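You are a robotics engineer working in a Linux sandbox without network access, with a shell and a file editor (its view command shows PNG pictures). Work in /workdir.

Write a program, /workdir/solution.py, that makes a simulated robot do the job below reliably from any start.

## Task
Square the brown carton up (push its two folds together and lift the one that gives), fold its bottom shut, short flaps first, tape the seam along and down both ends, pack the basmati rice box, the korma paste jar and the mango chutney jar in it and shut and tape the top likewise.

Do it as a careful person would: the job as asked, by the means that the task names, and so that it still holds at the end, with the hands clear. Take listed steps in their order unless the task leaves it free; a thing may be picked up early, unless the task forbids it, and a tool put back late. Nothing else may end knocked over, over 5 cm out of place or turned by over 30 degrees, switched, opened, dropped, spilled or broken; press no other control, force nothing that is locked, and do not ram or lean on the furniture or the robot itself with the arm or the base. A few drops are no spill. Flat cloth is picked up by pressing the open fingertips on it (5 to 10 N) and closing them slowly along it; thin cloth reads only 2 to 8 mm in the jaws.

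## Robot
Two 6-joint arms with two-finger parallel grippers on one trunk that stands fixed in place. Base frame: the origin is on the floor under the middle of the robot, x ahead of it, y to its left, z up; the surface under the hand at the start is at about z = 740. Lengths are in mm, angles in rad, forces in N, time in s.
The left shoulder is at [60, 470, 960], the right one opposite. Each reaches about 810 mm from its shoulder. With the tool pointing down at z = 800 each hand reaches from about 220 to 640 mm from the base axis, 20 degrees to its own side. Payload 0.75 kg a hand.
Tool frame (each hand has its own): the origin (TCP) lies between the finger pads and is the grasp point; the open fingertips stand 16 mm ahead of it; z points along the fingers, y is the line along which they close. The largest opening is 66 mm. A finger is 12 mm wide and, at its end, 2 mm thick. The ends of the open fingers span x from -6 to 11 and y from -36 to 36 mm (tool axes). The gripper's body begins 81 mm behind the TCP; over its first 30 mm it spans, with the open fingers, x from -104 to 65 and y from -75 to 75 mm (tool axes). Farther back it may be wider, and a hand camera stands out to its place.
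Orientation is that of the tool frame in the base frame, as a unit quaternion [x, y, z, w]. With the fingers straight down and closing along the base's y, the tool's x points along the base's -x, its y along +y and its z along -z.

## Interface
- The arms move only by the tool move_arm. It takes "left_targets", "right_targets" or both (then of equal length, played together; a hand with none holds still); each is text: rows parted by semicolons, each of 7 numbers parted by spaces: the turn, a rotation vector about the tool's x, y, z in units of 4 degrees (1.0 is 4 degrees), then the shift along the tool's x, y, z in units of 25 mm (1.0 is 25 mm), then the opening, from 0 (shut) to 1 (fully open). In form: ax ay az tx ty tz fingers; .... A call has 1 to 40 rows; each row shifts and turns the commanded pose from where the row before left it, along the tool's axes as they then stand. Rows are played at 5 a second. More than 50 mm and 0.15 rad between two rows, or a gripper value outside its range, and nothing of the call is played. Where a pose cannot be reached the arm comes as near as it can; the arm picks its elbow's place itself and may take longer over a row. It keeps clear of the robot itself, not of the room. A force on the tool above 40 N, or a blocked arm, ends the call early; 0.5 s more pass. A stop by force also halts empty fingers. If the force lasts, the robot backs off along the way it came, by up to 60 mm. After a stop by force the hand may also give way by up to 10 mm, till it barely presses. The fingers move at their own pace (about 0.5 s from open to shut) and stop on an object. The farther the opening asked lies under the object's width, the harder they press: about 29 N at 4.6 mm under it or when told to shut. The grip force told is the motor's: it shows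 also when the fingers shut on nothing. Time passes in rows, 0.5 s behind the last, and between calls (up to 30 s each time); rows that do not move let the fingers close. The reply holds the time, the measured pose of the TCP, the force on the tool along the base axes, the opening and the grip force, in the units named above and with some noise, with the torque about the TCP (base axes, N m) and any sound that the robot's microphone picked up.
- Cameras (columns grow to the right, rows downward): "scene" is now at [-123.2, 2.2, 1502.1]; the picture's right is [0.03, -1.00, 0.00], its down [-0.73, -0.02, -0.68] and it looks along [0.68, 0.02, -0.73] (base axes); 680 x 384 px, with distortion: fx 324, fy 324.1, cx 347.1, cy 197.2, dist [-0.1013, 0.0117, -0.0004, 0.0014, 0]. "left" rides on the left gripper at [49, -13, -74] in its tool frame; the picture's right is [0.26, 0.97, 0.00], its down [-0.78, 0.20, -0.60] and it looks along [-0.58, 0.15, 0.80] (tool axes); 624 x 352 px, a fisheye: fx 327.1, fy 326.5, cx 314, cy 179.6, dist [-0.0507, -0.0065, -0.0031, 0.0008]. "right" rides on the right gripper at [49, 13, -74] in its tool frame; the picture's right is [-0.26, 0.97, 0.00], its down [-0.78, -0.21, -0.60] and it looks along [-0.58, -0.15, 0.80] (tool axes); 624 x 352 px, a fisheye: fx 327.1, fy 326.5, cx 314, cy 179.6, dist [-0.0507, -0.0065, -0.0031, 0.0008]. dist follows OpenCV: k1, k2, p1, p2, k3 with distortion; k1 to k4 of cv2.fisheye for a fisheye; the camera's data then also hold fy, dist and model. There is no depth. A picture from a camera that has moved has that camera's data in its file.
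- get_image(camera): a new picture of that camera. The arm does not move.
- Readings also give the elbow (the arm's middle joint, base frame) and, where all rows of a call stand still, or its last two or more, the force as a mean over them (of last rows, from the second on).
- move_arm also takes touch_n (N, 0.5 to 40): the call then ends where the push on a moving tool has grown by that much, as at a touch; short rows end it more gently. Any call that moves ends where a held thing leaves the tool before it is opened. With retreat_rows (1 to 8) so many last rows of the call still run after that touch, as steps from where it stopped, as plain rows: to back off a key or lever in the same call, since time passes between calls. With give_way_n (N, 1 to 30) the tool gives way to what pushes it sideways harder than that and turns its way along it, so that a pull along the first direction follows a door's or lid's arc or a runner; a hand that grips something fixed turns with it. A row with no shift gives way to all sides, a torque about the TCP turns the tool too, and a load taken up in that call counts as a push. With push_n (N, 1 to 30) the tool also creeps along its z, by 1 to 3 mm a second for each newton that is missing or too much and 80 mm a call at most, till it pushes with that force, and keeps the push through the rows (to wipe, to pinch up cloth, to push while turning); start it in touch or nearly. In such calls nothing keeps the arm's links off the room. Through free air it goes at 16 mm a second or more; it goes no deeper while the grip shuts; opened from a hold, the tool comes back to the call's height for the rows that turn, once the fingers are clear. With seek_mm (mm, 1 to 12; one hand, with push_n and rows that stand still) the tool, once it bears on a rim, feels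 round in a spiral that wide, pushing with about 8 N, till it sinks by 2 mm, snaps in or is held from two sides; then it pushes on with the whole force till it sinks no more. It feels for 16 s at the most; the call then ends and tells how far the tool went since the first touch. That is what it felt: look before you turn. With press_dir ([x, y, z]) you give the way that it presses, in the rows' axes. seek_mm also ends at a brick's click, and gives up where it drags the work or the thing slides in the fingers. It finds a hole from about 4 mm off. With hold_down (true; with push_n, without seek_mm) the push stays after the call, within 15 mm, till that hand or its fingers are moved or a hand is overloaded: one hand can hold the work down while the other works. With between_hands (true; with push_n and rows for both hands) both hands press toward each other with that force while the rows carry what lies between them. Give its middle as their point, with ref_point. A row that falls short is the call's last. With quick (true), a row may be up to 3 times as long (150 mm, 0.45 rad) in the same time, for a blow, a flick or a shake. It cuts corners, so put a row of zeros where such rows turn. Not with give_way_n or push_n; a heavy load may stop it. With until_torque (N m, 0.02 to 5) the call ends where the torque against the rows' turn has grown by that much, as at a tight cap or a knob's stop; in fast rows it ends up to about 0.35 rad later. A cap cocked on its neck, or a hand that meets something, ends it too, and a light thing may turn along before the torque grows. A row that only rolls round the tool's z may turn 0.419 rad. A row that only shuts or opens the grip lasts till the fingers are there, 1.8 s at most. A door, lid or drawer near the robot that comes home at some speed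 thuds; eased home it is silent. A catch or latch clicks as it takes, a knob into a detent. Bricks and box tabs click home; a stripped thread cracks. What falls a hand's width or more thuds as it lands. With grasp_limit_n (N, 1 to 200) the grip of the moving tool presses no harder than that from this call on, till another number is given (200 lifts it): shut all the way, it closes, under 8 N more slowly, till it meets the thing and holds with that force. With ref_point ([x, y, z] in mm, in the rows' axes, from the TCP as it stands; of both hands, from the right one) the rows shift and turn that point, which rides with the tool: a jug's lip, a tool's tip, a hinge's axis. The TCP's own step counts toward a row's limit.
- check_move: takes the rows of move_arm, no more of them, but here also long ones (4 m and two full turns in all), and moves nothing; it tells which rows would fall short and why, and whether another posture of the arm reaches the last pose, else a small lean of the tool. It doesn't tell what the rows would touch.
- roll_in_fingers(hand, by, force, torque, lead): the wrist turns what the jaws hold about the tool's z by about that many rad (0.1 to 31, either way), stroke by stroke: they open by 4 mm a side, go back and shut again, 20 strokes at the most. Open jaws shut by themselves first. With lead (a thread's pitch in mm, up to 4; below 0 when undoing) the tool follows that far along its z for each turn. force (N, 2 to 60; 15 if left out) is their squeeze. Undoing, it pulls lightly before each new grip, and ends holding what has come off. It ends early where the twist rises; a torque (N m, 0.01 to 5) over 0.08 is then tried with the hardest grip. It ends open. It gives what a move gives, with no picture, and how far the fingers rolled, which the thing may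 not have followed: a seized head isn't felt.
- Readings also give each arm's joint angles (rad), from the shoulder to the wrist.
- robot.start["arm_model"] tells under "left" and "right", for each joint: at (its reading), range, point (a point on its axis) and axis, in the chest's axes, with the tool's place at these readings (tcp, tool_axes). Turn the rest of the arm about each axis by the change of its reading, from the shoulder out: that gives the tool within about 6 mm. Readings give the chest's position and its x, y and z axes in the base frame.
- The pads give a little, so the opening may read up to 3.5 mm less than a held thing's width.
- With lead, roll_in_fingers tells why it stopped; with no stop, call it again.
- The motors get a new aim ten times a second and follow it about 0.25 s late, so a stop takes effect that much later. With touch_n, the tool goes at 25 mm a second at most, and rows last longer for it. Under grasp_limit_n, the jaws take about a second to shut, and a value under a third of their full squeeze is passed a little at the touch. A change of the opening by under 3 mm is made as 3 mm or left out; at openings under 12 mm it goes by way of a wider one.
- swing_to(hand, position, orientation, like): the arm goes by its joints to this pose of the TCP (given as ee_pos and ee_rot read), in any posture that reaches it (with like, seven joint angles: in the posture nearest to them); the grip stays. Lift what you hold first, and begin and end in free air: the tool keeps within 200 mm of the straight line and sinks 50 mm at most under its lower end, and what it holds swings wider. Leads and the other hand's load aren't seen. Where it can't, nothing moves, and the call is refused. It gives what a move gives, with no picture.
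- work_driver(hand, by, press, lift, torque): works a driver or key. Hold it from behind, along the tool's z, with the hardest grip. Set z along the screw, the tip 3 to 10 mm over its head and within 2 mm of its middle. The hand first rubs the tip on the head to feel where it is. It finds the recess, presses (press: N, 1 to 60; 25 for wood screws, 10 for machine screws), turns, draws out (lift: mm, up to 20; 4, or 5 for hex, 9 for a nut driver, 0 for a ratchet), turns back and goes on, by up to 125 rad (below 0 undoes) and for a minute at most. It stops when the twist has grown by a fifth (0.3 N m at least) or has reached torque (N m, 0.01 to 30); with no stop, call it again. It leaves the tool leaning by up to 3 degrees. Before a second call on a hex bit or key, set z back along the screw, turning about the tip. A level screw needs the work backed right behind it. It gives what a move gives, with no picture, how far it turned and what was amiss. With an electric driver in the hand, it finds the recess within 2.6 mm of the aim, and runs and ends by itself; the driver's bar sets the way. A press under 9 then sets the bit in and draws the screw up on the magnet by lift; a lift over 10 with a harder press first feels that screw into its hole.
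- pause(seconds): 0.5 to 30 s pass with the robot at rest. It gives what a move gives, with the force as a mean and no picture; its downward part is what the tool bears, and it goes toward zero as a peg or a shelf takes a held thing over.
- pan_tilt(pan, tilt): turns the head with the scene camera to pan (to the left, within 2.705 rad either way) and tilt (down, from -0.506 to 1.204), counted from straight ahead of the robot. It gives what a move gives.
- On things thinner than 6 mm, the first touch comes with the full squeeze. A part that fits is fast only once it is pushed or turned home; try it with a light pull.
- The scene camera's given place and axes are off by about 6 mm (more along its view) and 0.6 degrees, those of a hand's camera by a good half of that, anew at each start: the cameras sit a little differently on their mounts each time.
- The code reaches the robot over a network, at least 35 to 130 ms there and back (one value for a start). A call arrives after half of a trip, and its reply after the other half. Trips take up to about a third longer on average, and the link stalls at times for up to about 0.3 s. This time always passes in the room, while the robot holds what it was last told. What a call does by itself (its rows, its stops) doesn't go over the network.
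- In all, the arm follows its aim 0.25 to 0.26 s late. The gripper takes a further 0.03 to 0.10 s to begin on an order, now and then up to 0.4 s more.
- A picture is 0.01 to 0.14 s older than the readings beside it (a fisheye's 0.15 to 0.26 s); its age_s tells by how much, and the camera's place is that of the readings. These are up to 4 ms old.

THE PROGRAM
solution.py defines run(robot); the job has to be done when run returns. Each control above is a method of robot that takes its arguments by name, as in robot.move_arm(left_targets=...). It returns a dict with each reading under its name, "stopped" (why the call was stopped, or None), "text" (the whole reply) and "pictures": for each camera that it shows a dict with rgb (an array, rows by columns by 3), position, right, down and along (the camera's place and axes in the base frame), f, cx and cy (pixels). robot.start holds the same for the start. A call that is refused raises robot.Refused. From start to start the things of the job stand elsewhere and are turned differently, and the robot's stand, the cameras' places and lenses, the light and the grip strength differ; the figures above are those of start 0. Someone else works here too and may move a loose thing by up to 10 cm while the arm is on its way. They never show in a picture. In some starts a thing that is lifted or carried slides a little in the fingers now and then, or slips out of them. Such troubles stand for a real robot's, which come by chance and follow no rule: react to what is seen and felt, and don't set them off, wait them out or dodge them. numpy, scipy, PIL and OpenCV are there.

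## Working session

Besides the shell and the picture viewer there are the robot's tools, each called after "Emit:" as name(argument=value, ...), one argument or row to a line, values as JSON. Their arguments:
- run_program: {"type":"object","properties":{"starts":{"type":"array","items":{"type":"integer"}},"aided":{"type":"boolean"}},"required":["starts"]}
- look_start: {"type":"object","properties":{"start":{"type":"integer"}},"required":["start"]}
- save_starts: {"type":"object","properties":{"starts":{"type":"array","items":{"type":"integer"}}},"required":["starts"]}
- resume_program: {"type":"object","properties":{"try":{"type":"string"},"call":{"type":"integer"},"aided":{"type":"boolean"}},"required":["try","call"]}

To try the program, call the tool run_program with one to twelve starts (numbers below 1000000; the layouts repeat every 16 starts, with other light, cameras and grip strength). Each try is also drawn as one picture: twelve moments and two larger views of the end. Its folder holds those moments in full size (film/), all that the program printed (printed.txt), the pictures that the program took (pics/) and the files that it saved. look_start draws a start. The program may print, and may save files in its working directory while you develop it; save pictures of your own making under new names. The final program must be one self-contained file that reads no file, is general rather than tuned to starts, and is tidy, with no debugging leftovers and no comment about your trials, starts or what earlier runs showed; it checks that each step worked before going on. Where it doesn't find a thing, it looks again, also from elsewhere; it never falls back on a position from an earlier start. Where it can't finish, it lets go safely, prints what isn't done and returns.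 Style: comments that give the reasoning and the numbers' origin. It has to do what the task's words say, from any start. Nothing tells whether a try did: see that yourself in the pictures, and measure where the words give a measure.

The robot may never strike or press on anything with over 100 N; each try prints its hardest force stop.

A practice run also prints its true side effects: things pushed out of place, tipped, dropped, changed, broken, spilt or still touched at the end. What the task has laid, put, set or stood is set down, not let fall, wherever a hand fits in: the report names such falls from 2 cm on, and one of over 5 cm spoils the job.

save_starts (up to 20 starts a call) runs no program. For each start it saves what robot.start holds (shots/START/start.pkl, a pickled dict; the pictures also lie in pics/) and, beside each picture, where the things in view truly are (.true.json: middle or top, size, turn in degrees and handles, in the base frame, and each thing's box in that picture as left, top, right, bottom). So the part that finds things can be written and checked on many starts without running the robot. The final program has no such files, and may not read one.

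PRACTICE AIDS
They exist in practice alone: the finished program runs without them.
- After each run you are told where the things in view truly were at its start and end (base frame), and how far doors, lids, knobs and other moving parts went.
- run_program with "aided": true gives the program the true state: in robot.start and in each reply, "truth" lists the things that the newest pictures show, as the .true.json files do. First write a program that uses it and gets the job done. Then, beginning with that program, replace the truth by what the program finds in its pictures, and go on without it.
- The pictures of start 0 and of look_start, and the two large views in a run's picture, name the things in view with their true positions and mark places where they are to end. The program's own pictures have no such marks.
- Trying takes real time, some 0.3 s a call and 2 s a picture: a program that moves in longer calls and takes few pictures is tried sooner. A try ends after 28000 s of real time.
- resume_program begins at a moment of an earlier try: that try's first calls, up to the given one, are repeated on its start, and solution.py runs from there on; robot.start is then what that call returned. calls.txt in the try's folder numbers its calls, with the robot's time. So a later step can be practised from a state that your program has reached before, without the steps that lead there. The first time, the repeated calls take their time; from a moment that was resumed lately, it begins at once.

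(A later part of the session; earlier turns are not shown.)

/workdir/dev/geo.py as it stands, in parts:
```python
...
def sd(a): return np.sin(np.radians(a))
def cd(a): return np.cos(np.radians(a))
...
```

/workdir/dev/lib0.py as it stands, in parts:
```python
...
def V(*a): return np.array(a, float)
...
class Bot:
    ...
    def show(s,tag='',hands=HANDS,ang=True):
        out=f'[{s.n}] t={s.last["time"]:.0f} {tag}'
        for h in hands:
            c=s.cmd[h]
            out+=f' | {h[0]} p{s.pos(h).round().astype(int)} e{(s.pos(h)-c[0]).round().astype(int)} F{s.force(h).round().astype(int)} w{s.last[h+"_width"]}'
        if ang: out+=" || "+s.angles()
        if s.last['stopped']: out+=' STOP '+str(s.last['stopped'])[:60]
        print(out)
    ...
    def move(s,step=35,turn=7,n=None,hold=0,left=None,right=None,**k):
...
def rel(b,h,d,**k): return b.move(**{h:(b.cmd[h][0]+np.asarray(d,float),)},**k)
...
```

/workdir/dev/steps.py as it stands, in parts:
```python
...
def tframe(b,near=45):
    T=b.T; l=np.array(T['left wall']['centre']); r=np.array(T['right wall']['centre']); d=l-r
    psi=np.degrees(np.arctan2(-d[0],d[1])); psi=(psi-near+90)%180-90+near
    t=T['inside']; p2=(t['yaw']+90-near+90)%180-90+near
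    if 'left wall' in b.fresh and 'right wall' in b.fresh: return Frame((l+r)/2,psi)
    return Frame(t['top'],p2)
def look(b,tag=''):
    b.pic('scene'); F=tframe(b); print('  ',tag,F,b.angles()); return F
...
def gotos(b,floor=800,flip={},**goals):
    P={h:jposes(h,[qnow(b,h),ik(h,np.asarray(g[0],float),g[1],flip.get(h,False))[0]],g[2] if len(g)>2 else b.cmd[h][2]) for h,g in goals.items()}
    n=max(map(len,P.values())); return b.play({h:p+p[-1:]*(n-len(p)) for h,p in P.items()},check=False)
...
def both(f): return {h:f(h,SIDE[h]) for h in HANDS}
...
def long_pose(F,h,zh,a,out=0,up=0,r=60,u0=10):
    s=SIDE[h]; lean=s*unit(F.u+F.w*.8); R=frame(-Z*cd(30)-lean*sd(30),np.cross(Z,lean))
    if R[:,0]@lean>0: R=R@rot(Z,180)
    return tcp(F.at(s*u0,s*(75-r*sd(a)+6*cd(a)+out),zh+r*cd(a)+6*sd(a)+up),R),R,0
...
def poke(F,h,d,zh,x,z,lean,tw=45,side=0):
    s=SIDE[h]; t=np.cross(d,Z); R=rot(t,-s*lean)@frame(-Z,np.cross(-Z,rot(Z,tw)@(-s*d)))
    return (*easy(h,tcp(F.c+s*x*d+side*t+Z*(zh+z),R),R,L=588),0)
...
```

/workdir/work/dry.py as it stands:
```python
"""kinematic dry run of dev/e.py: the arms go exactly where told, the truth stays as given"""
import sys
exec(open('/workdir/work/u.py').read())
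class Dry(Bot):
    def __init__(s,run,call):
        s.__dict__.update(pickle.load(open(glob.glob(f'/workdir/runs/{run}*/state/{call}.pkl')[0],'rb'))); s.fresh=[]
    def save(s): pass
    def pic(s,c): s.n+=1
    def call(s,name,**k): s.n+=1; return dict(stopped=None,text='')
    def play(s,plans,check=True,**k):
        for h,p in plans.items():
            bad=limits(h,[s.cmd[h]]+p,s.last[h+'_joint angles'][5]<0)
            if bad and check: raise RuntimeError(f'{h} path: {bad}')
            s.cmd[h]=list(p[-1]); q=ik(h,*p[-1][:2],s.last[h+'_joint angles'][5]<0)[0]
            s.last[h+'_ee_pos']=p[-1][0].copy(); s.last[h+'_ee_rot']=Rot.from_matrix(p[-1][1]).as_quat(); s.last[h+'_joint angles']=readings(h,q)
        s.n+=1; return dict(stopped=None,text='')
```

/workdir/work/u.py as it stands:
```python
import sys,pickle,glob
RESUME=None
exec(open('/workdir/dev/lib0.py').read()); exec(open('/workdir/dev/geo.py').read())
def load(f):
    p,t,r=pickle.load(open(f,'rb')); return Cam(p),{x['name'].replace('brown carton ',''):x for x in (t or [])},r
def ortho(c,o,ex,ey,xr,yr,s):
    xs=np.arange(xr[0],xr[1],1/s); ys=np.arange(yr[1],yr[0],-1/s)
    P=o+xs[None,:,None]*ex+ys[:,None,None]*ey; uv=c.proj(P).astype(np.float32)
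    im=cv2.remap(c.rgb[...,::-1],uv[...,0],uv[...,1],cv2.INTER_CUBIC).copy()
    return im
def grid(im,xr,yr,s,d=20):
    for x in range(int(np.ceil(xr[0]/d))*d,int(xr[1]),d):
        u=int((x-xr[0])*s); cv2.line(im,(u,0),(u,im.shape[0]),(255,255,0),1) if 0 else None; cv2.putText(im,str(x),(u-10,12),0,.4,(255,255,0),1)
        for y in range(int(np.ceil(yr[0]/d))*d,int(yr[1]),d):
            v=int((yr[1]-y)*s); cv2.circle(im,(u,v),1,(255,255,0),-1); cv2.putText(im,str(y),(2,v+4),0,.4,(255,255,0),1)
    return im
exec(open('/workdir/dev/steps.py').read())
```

View /workdir/work/m.png

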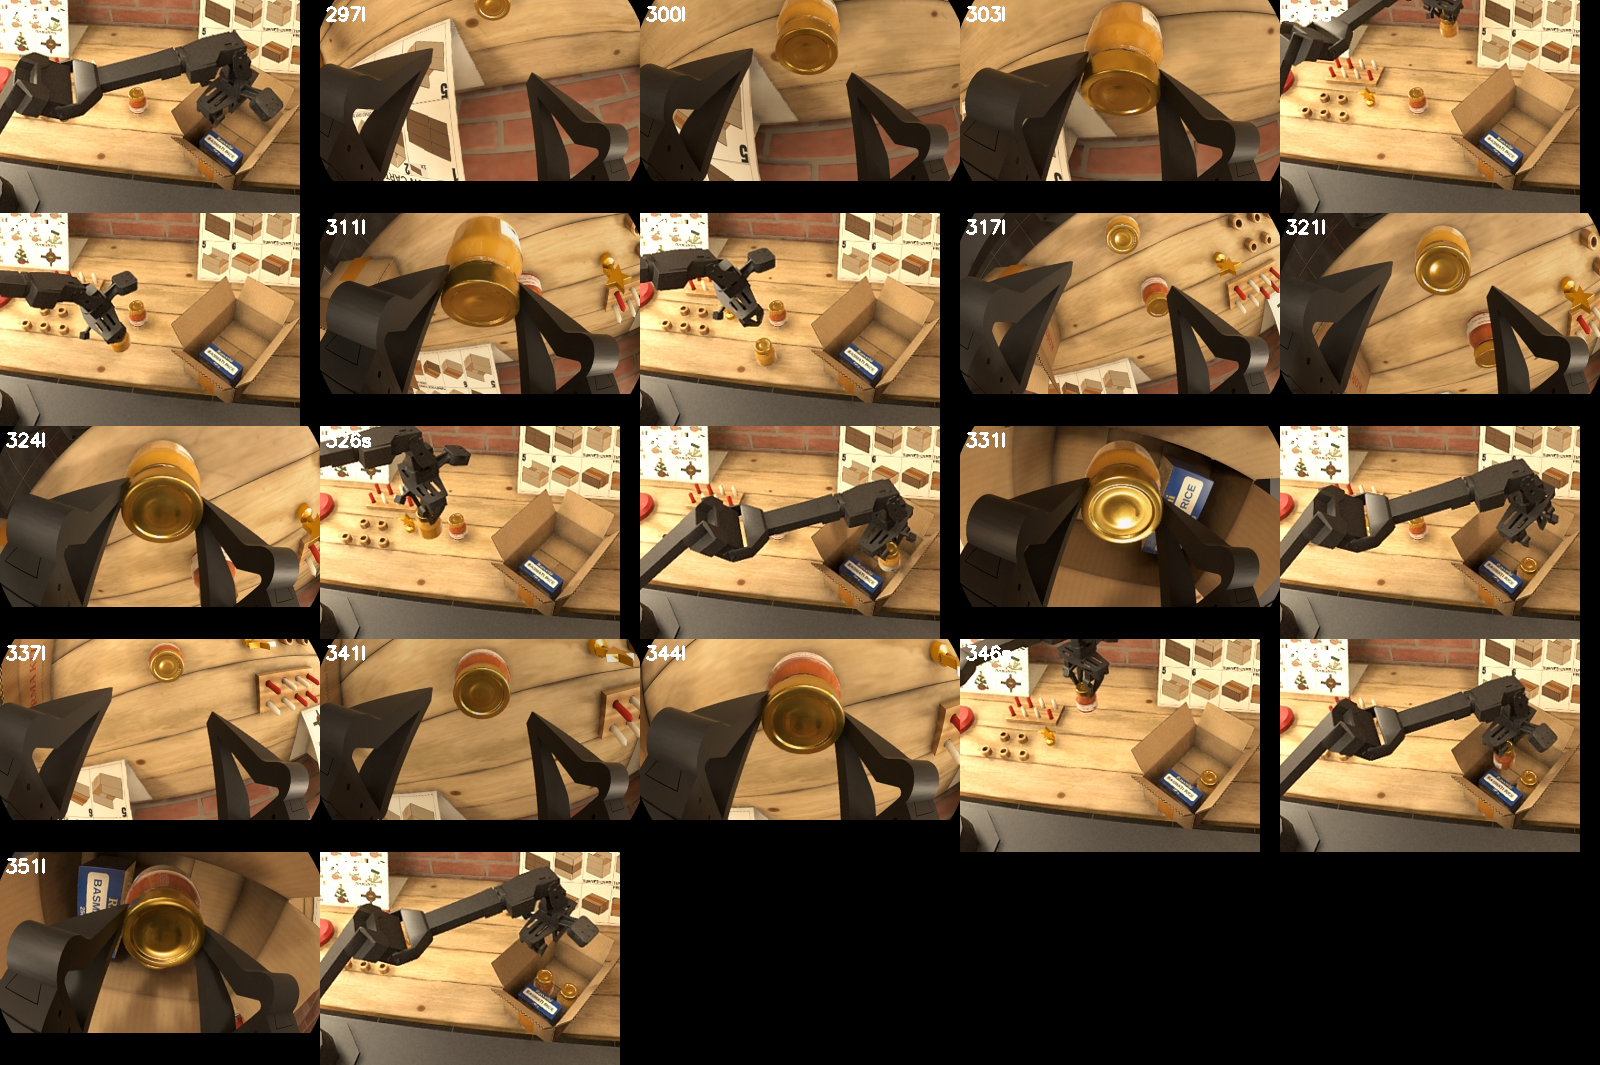

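```bash
cd /workdir; cat >> dev/steps.py <<'E'
def arc(half,a,r,lean): return half-r*sd(a)+6*cd(a),r*cd(a)+6*sd(a),lean
def close_top(b,F):
    def S(h,a,r,lean,out=0,up=0,side=0):
        x,z,_=arc(110,a,r,lean); return poke(F,h,F.u,841,x+out,z+up,lean,45,side)
    def both2(l,r=None,**k): b.move(left=S('left',*l,side=20),right=S('right',*(r or l)),step=8,turn=4,**k)
    def say(t): b.pic('scene'); b.show(t); print('     ',tframe(b))
    b.move(left=(b.cmd['left'][0]+V(-30,50,40),)); gotos(b,**both(lambda h,s:S(h,-55,64,20,20,75))); b.move(**both(lambda h,s:S(h,-55,64,20,15)),step=15,hold=1); say('out')
    for k in ((-30,64,20),(-5,64,20),(20,64,20),(45,62,20),(70,60,20),(95,58,20)): both2(k)
    say(95)
    for k in ((120,55,14),(145,50,6),(165,46,0),(190,46,0)): both2((105,58,25),k,hold=2*(k[0]==190))
    say(190)
    for k in ((150,46,4),(115,50,12),(80,50,15,0,20),(80,50,15,10,85)): b.move(right=S('right',*k),step=8,turn=4)
    say('A free'); print('A free',b.n)
    L=lambda h,a,**k:long_pose(F,h,845,a,u0=35,**k)
    gotos(b,right=L('right',-55,out=20,up=85)); b.move(right=L('right',-55,out=15),step=15,hold=1)
    for a in (-30,-5,20,45,70,90,105): b.move(right=L('right',a),step=8)
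    say('long 1')
    rel(b,'left',100*Z,step=12); say('B free')
    gotos(b,left=L('left',-55,out=20,up=85)); b.move(left=L('left',-55,out=15),step=15,hold=1)
    for a in (-30,-5,20,45,70,90,105): b.move(left=L('left',a),step=8)
    say('long 2')
    b.move(**both(lambda h,s:L(h,50,up=30)),step=10); b.move(**both(lambda h,s:L(h,0,up=50))); say('free')
E
cat > dev/e.py <<'E'
def run(robot):
    b=Bot(robot); F=look(b); close_top(b,F); print(b.n)
E
python3 - <<'E' | grep -v '^\[\|mid' | tail -3
exec(open('/workdir/work/dry.py').read()); exec(open('/workdir/dev/e.py').read())
b=Dry('078',355); b.fresh=list(b.T)
Bot=lambda r:b
run(None)
E
./mk dev/e.py 078 355
```

```text
      c[341.5 -45.5] psi54.8
      c[341.5 -45.5] psi54.8
402
```

```bash
cd /workdir && ls && ls dev work && wc -l dev/*.py && cat dev/e.py
```

```text
__pycache__
dev
last
lg
mk
pics
runs
shots
solution.py
start0
work
dev:
e.py
geo.py
lib.py
lib0.py
steps.py

work:
cm.py
crop.py
dry.py
ks.py
lay.py
m.png
m2.png
m3.png
mont.py
sheet.py
t.py
u.py
    2 dev/e.py
  100 dev/geo.py
  110 dev/lib.py
   98 dev/lib0.py
  262 dev/steps.py
  572 total
def run(robot):
    b=Bot(robot); F=look(b); close_top(b,F); print(b.n)
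```

```bash
cd /workdir && cat dev/lib0.py dev/geo.py
```

```text
import numpy as np, os, json, pickle, cv2, re
from scipy.spatial.transform import Rotation as Rot
np.set_printoptions(precision=1, suppress=True, linewidth=200)
def V(*a): return np.array(a, float)
def unit(v): v=np.asarray(v,float); return v/np.linalg.norm(v)
def rot(axis,deg): return Rot.from_rotvec(unit(axis)*np.radians(deg)).as_matrix()
def frame(z,y):
    z=unit(z); y=np.asarray(y,float); y=unit(y-z*(y@z)); return np.column_stack([np.cross(y,z),y,z])
X,Y,Z=np.eye(3)
DOWN=frame([0,0,-1],[0,1,0])
HANDS=('left','right')
class Bot:
    def __init__(s,robot):
        s.r=robot; s.last=robot.start; s.n=0; s.mem={}
        if RESUME: s.__dict__.update(pickle.load(open(f'/workdir/runs/{RESUME[0]}/state/{RESUME[1]}.pkl','rb')))
        else: s.cmd={h:[s.pos(h),s.ori(h),min(1,s.last[h+'_width']/66)] for h in HANDS}
        s.T=getattr(s,'T',{}); s.upd(robot.start)
    def upd(s,r):
        for t in r.get('truth',[]): s.T[t['name'].replace('brown carton ','')]=t
        s.fresh=[t['name'].replace('brown carton ','') for t in r.get('truth',[])]
    def pos(s,h): return np.array(s.last[h+'_ee_pos'])
    def ori(s,h): return Rot.from_quat(s.last[h+'_ee_rot']).as_matrix()
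    def force(s,h): return np.array(s.last.get(h+"_mean force",s.last[h+"_contact_force"]))
    def call(s,name,**k):
        r=getattr(s.r,name)(**k); s.n+=1; s.upd(r)
        if 'left_ee_pos' in r: s.last=r
        for l in r['text'].split('\n'):
            if not l.startswith(('time','left_','right_','chest','head pan','taken','stops so far','stopped in','left joints allow','right joints allow')): print('    >>',l[:300])
        return r
    def save(s):
        os.makedirs('state',exist_ok=True)
        pickle.dump({'cmd':s.cmd,'n':s.n,'mem':s.mem,'T':s.T,'last':{k:v for k,v in s.last.items() if k!='pictures'}},open(f'state/{s.n}.pkl','wb'))
    def angles(s):
        return " ".join("".join(w[0] for w in k.split())+f"={s.T[k]["now"]:.0f}" for k in sorted(s.fresh) if "now" in s.T[k] and abs(s.T[k]["now"])>0.5 and k!="back wall")
    def show(s,tag='',hands=HANDS,ang=True):
        out=f'[{s.n}] t={s.last["time"]:.0f} {tag}'
        for h in hands:
            c=s.cmd[h]
            out+=f' | {h[0]} p{s.pos(h).round().astype(int)} e{(s.pos(h)-c[0]).round().astype(int)} F{s.force(h).round().astype(int)} w{s.last[h+"_width"]}'
        if ang: out+=" || "+s.angles()
        if s.last['stopped']: out+=' STOP '+str(s.last['stopped'])[:60]
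        print(out)
    def rows(s,h,poses):
        p,R,g=s.cmd[h]; out=[]
        for q,Q,gg in poses:
            a=np.degrees(Rot.from_matrix(R.T@Q).as_rotvec())/4; t=R.T@(q-p)/25
            out.append(' '.join(f'{x:.4f}' for x in(*a,*t,gg))); p,R=q,Q
        return ';'.join(out)
    def play(s,plans,check=True,**k):
        n=len(next(iter(plans.values())))
        for h,p in plans.items():
            bad=limits(h,[s.cmd[h]]+p,s.last[h+'_joint angles'][5]<0)
            if bad and check: raise RuntimeError(f'{h} path: {bad}')
        for i in range(0,n,40):
            r=s.call('move_arm',**{h+'_targets':s.rows(h,p[i:i+40]) for h,p in plans.items()},**k)
            st=r['stopped']
            if 'out of reach' in r['text'] or 'clear of' in r['text']:
                for h in plans: s.cmd[h]=[s.pos(h),s.ori(h),s.cmd[h][2]]
                s.save(); raise RuntimeError('fell short')
            for h,p in plans.items():
                p=[s.cmd[h]]+p[i:i+40]
                if not st: s.cmd[h]=list(p[-1]); continue
                m=re.search(r'row (\d+)',st); j=min(int(m.group(1)),len(p)-1) if m else len(p)-1
                if 'measured one' in st: s.cmd[h]=[s.pos(h),s.ori(h),p[j][2]]
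                else:
                    d=p[j][0]-p[j-1][0]; d=d/max(1e-9,np.linalg.norm(d))
                    s.cmd[h]=[p[j][0]+d*((s.pos(h)-p[j][0])@d),p[j][1],p[j][2]]
            if st: break
            s.save()
        s.save(); return r
    def move(s,step=35,turn=7,n=None,hold=0,left=None,right=None,**k):
        goals={h:g for h,g in(('left',left),('right',right)) if g is not None}; N=1
        for h,g in goals.items():
            g=[c if x is None else x for x,c in zip(list(g)+[None]*3,s.cmd[h])]; g[0]=np.asarray(g[0],float); goals[h]=g
            N=max(N,np.linalg.norm(g[0]-s.cmd[h][0])/step,np.degrees(Rot.from_matrix(s.cmd[h][1].T@g[1]).magnitude())/turn)
        N=n or int(np.ceil(N)); plans={}
        for h,g in goals.items():
            p,R,_=s.cmd[h]; w=Rot.from_matrix(R.T@g[1]).as_rotvec()
            plans[h]=[(p+(g[0]-p)*t,R@Rot.from_rotvec(w*t).as_matrix(),g[2]) for t in np.r_[np.arange(1,N+1)/N,np.ones(hold)]]
        return s.play(plans,**k)
    def pic(s,c):
        r=s.call('get_image',camera=c); s.save(); p=r['pictures'][c]
        os.makedirs('p',exist_ok=True); cv2.imwrite(f'p/{s.n:03d}{c[0]}.png',p['rgb'][...,::-1])
        pickle.dump((p,r.get('truth'),{k:v for k,v in s.last.items() if k not in('pictures','truth')}),open(f'p/{s.n:03d}{c[0]}.pkl','wb'))
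        return p
    def head(s,pan,tilt): s.call('pan_tilt',pan=pan,tilt=tilt); s.save()
def tcp(tip,R): return tip-16*R[:,2]
def touch(b,h,d,n=7,step=4):
    r=b.move(**{h:(b.cmd[h][0]+np.asarray(d,float),)},step=step,touch_n=n); return bool(r['stopped'])
def rel(b,h,d,**k): return b.move(**{h:(b.cmd[h][0]+np.asarray(d,float),)},**k)
def sync(b,h,p=None,R=None):
    p=b.pos(h) if p is None else p; R=b.ori(h) if R is None else R
    b.call('swing_to',hand=h,position=[float(x) for x in p],orientation=[float(x) for x in Rot.from_matrix(R).as_quat()],like=list(b.last[h+'_joint angles']))
    b.cmd[h][:2]=[np.array(p,float),R]; b.save()
def brief(b,*names):
    for n in names:
        t=b.T.get(n if n!='carton' else 'brown carton')
        if t: print('     ',n,'' if (n if n!='carton' else 'brown carton') in b.fresh else '(old)',{k:v for k,v in t.items() if k in('centre','top','yaw','tilt','axis','pivot','now','handles')})
class Cam:
    def __init__(s,p):
        s.p=np.array(p['position'],float); R=np.column_stack([p['right'],p['down'],p['along']]); u,_,vt=np.linalg.svd(R); s.R=u@vt
        s.f=V(p['f'],p['fy']); s.c=V(p['cx'],p['cy']); s.k=np.array(p['dist']); s.fish=p['model']=='fisheye'; s.rgb=p.get('rgb')
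    def proj(s,P):
        q=(np.asarray(P,float)-s.p)@s.R; x,y,z=q[...,0],q[...,1],q[...,2]; k=s.k
        if s.fish:
            r=np.hypot(x,y)+1e-9; t=np.arctan2(r,z); d=t*(1+k[0]*t**2+k[1]*t**4+k[2]*t**6+k[3]*t**8)/r; u,v=x*d,y*d
        else:
            x,y=x/z,y/z; r=x*x+y*y; d=1+k[0]*r+k[1]*r*r+k[4]*r**3
            u=x*d+2*k[2]*x*y+k[3]*(r+2*x*x); v=y*d+k[2]*(r+2*y*y)+2*k[3]*x*y
        return np.stack([u,v],-1)*s.f+s.c
    def ray(s,uv):
        uv=np.asarray(uv,float); K=np.array([[s.f[0],0,s.c[0]],[0,s.f[1],s.c[1]],[0,0,1]]); a=uv.reshape(-1,1,2)
        n=(cv2.fisheye.undistortPoints(a,K,s.k) if s.fish else cv2.undistortPoints(a,K,s.k)).reshape(uv.shape)
        d=np.concatenate([n,np.ones(n.shape[:-1]+(1,))],-1)@s.R.T; return d/np.linalg.norm(d,axis=-1,keepdims=True)
    def at(s,uv,z):
        d=s.ray(uv); return s.p+d*((z-s.p[2])/d[...,2:])
UP,FORE,HAND=305.9,300.0,199.7
def ik(h,p,R,flip=False):
    """returns waist, shoulder, elbow, roll, pitch, twist (deg) + elbow pos; None if out of reach"""
    S=V(60,470 if h=='left' else -470,960); W=p-HAND*R[:,2]; d=W-S; r=np.hypot(*d[:2]); L=np.linalg.norm(d)
    if L>UP+FORE-3: return None
    az=np.arctan2(d[1],d[0]); e=V(np.cos(az),np.sin(az),0); side=np.cross(Z,e)
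    a=np.arctan2(d[2],r)+np.arccos((UP**2+L*L-FORE**2)/(2*UP*L)); E=S+UP*(e*np.cos(a)+Z*np.sin(a)); f=(W-E)/FORE
    sh=np.pi/2-a-np.arctan2(60,300); el=np.pi/2-np.arctan2(f[2],f@e)-sh
    up=np.cross(f,side); z=R[:,2]; pitch=np.arccos(np.clip(f@z,-1,1)); roll=np.arctan2(z@side,-(z@up))
    if flip: pitch=-pitch; roll=roll-np.pi*np.sign(roll)
    ax=side*np.cos(roll)+up*np.sin(roll); tw=np.arctan2(np.cross(ax,R[:,1])@z,ax@R[:,1])
    return np.degrees([az,sh,el,roll,pitch,tw]),E

LO=V(-170,-102,4,-172,-103,-172); HI=V(170,68,176,172,124,172)
def limits(h,poses,flip=False):
    prev=None
    for i,(p,R,*_) in enumerate(poses):
        q=ik(h,p,R,flip)
        if q is None: return f'row {i} too far {p}'
        q=q[0]
        if prev is not None: q=prev+(q-prev+180)%360-180
        if i and ((q<LO)|(q>HI)).any(): return f'row {i} joints {q}'
        if prev is not None and np.abs(q-prev).max()>45: return f'row {i} jump {prev} {q}'
        prev=q
def gunR(phi,s=Y,n=-Z):
    gx=np.cos(np.radians(phi))*n+np.sin(np.radians(phi))*s; gy=np.sin(np.radians(phi))*n-np.cos(np.radians(phi))*s
    return np.column_stack([-gx,gy,np.cross(-gx,gy)])
def readings(h,q):
    q=np.radians(q); s=-1 if h=='left' else 1
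    return [float(x) for x in (s*q[0],q[1],0,q[2],s*q[3],q[4],s*q[5])]
def swing(b,h,p,R,flip):
    q=ik(h,np.asarray(p,float),R,flip)[0]
    b.call('swing_to',hand=h,position=[float(x) for x in p],orientation=[float(x) for x in Rot.from_matrix(R).as_quat()],like=readings(h,q))
    b.cmd[h][:2]=[np.array(p,float),R]; b.save()
def fk(h,q):
    az,sh,el,roll,pitch,tw=np.radians(q); S=V(60,470 if h=='left' else -470,960)
    e=V(np.cos(az),np.sin(az),0); side=np.cross(Z,e); a=np.pi/2-sh-np.arctan2(60,300); c=np.pi/2-el-sh
    E=S+UP*(e*np.cos(a)+Z*np.sin(a)); f=e*np.cos(c)+Z*np.sin(c); W=E+FORE*f; up=np.cross(f,side)
    z=f*np.cos(pitch)+(side*np.sin(roll)-up*np.cos(roll))*np.sin(pitch); ax=side*np.cos(roll)+up*np.sin(roll)
    y=ax*np.cos(tw)+np.cross(z,ax)*np.sin(tw)
    return W+HAND*z,np.column_stack([np.cross(y,z),y,z])
def qnow(b,h):
    j=np.degrees(b.last[h+'_joint angles']); s=-1 if h=='left' else 1
    m=V(s*j[0],j[1],j[3],s*j[4],j[5],s*j[6]); q=ik(h,*b.cmd[h][:2],m[4]<0)[0]
    return m+(q-m+180)%360-180
def jposes(h,qs,g,step=35,turn=7):
    out=[]
    for q0,q1 in zip(qs,qs[1:]):
        n=2
        while True:
            P=[fk(h,q0+(q1-q0)*t) for t in np.linspace(0,1,n+1)]
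            if all(np.linalg.norm(a[0]-c[0])<step and np.degrees(Rot.from_matrix(a[1].T@c[1]).magnitude())<turn for a,c in zip(P,P[1:])) and np.abs(q1-q0).max()/n<12: break
            n+=max(1,n//5)
        out+=[(p,R,g) for p,R in P[1:]]
    return out
def jmove(b,h,*qs,pts=(V(0,0,16),),hold=0,floor=800):
    P=jposes(h,[qnow(b,h)]+[np.array(q,float) for q in qs],b.cmd[h][2]); low=min((p+R@x)[2] for p,R,_ in P for x in pts)
    if low<floor: raise RuntimeError(f'jmove too low {low}')
    return b.play({h:P+P[-1:]*hold},check=False)
def best(h,p,R,b):
    """R or R turned half round, whichever is nearer in twist"""
    q=qnow(b,h); return min((R,R@rot(Z,180)),key=lambda Q:abs(ik(h,p,Q)[0][5]-q[5]))
def goto(b,h,p,R,flip=False,**k):
    return jmove(b,h,ik(h,np.asarray(p,float),R,flip)[0],**k)
def cframe(T):
    l=np.array(T['left wall']['centre']); r=np.array(T['right wall']['centre']); u=unit((l-r)*[1,1,0]); return (l+r)/2*[1,1,0],u,np.cross(u,Z)
def sd(a): return np.sin(np.radians(a))
def cd(a): return np.cos(np.radians(a))
def iframe(T):
    t=T['inside']; u=V(cd(t['yaw']),sd(t['yaw']),0); u*=np.sign(u[1]); return np.array(t['top'])*[1,1,0],u,np.cross(u,Z)
CAM={'left':(V(49,-13,-74),unit([-.58,.15,.8])),'right':(V(49,13,-74),unit([-.58,-.15,.8]))}
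def aim(h,eye,target,xhint):
    """tool pose that puts the hand camera at eye, looking at target, tool x toward xhint"""
    o,a=CAM[h]; d=unit(np.asarray(target,float)-eye)
    A=frame(a,np.cross(a,X)); B=frame(d,np.cross(d,xhint)); R=B@A.T
    return np.asarray(eye,float)-R@o,R
RO=V(-185,-45,0)
def gun(b,c,u,w):
    g=b.T['red tape gun']; C=np.array(g['centre']); H=np.array(g['handles'][0]); d=H-C
    ang=np.degrees(np.arctan2(-(d@u),d[2]))+np.degrees(np.arctan2(17,93))
    gx=-Z*cd(ang)+u*sd(ang); gy=-Z*sd(ang)-u*cd(ang); r=C+138*gx-55*gy-c
    print('      phi %.0f roller u%.0f w%.0f z%.0f'%(ang,r@u,r@w,r[2]),[k for k in b.fresh if 'tape' in k and 'gun' not in k], b.T['inside']['top'],b.T['inside']['yaw'])
```

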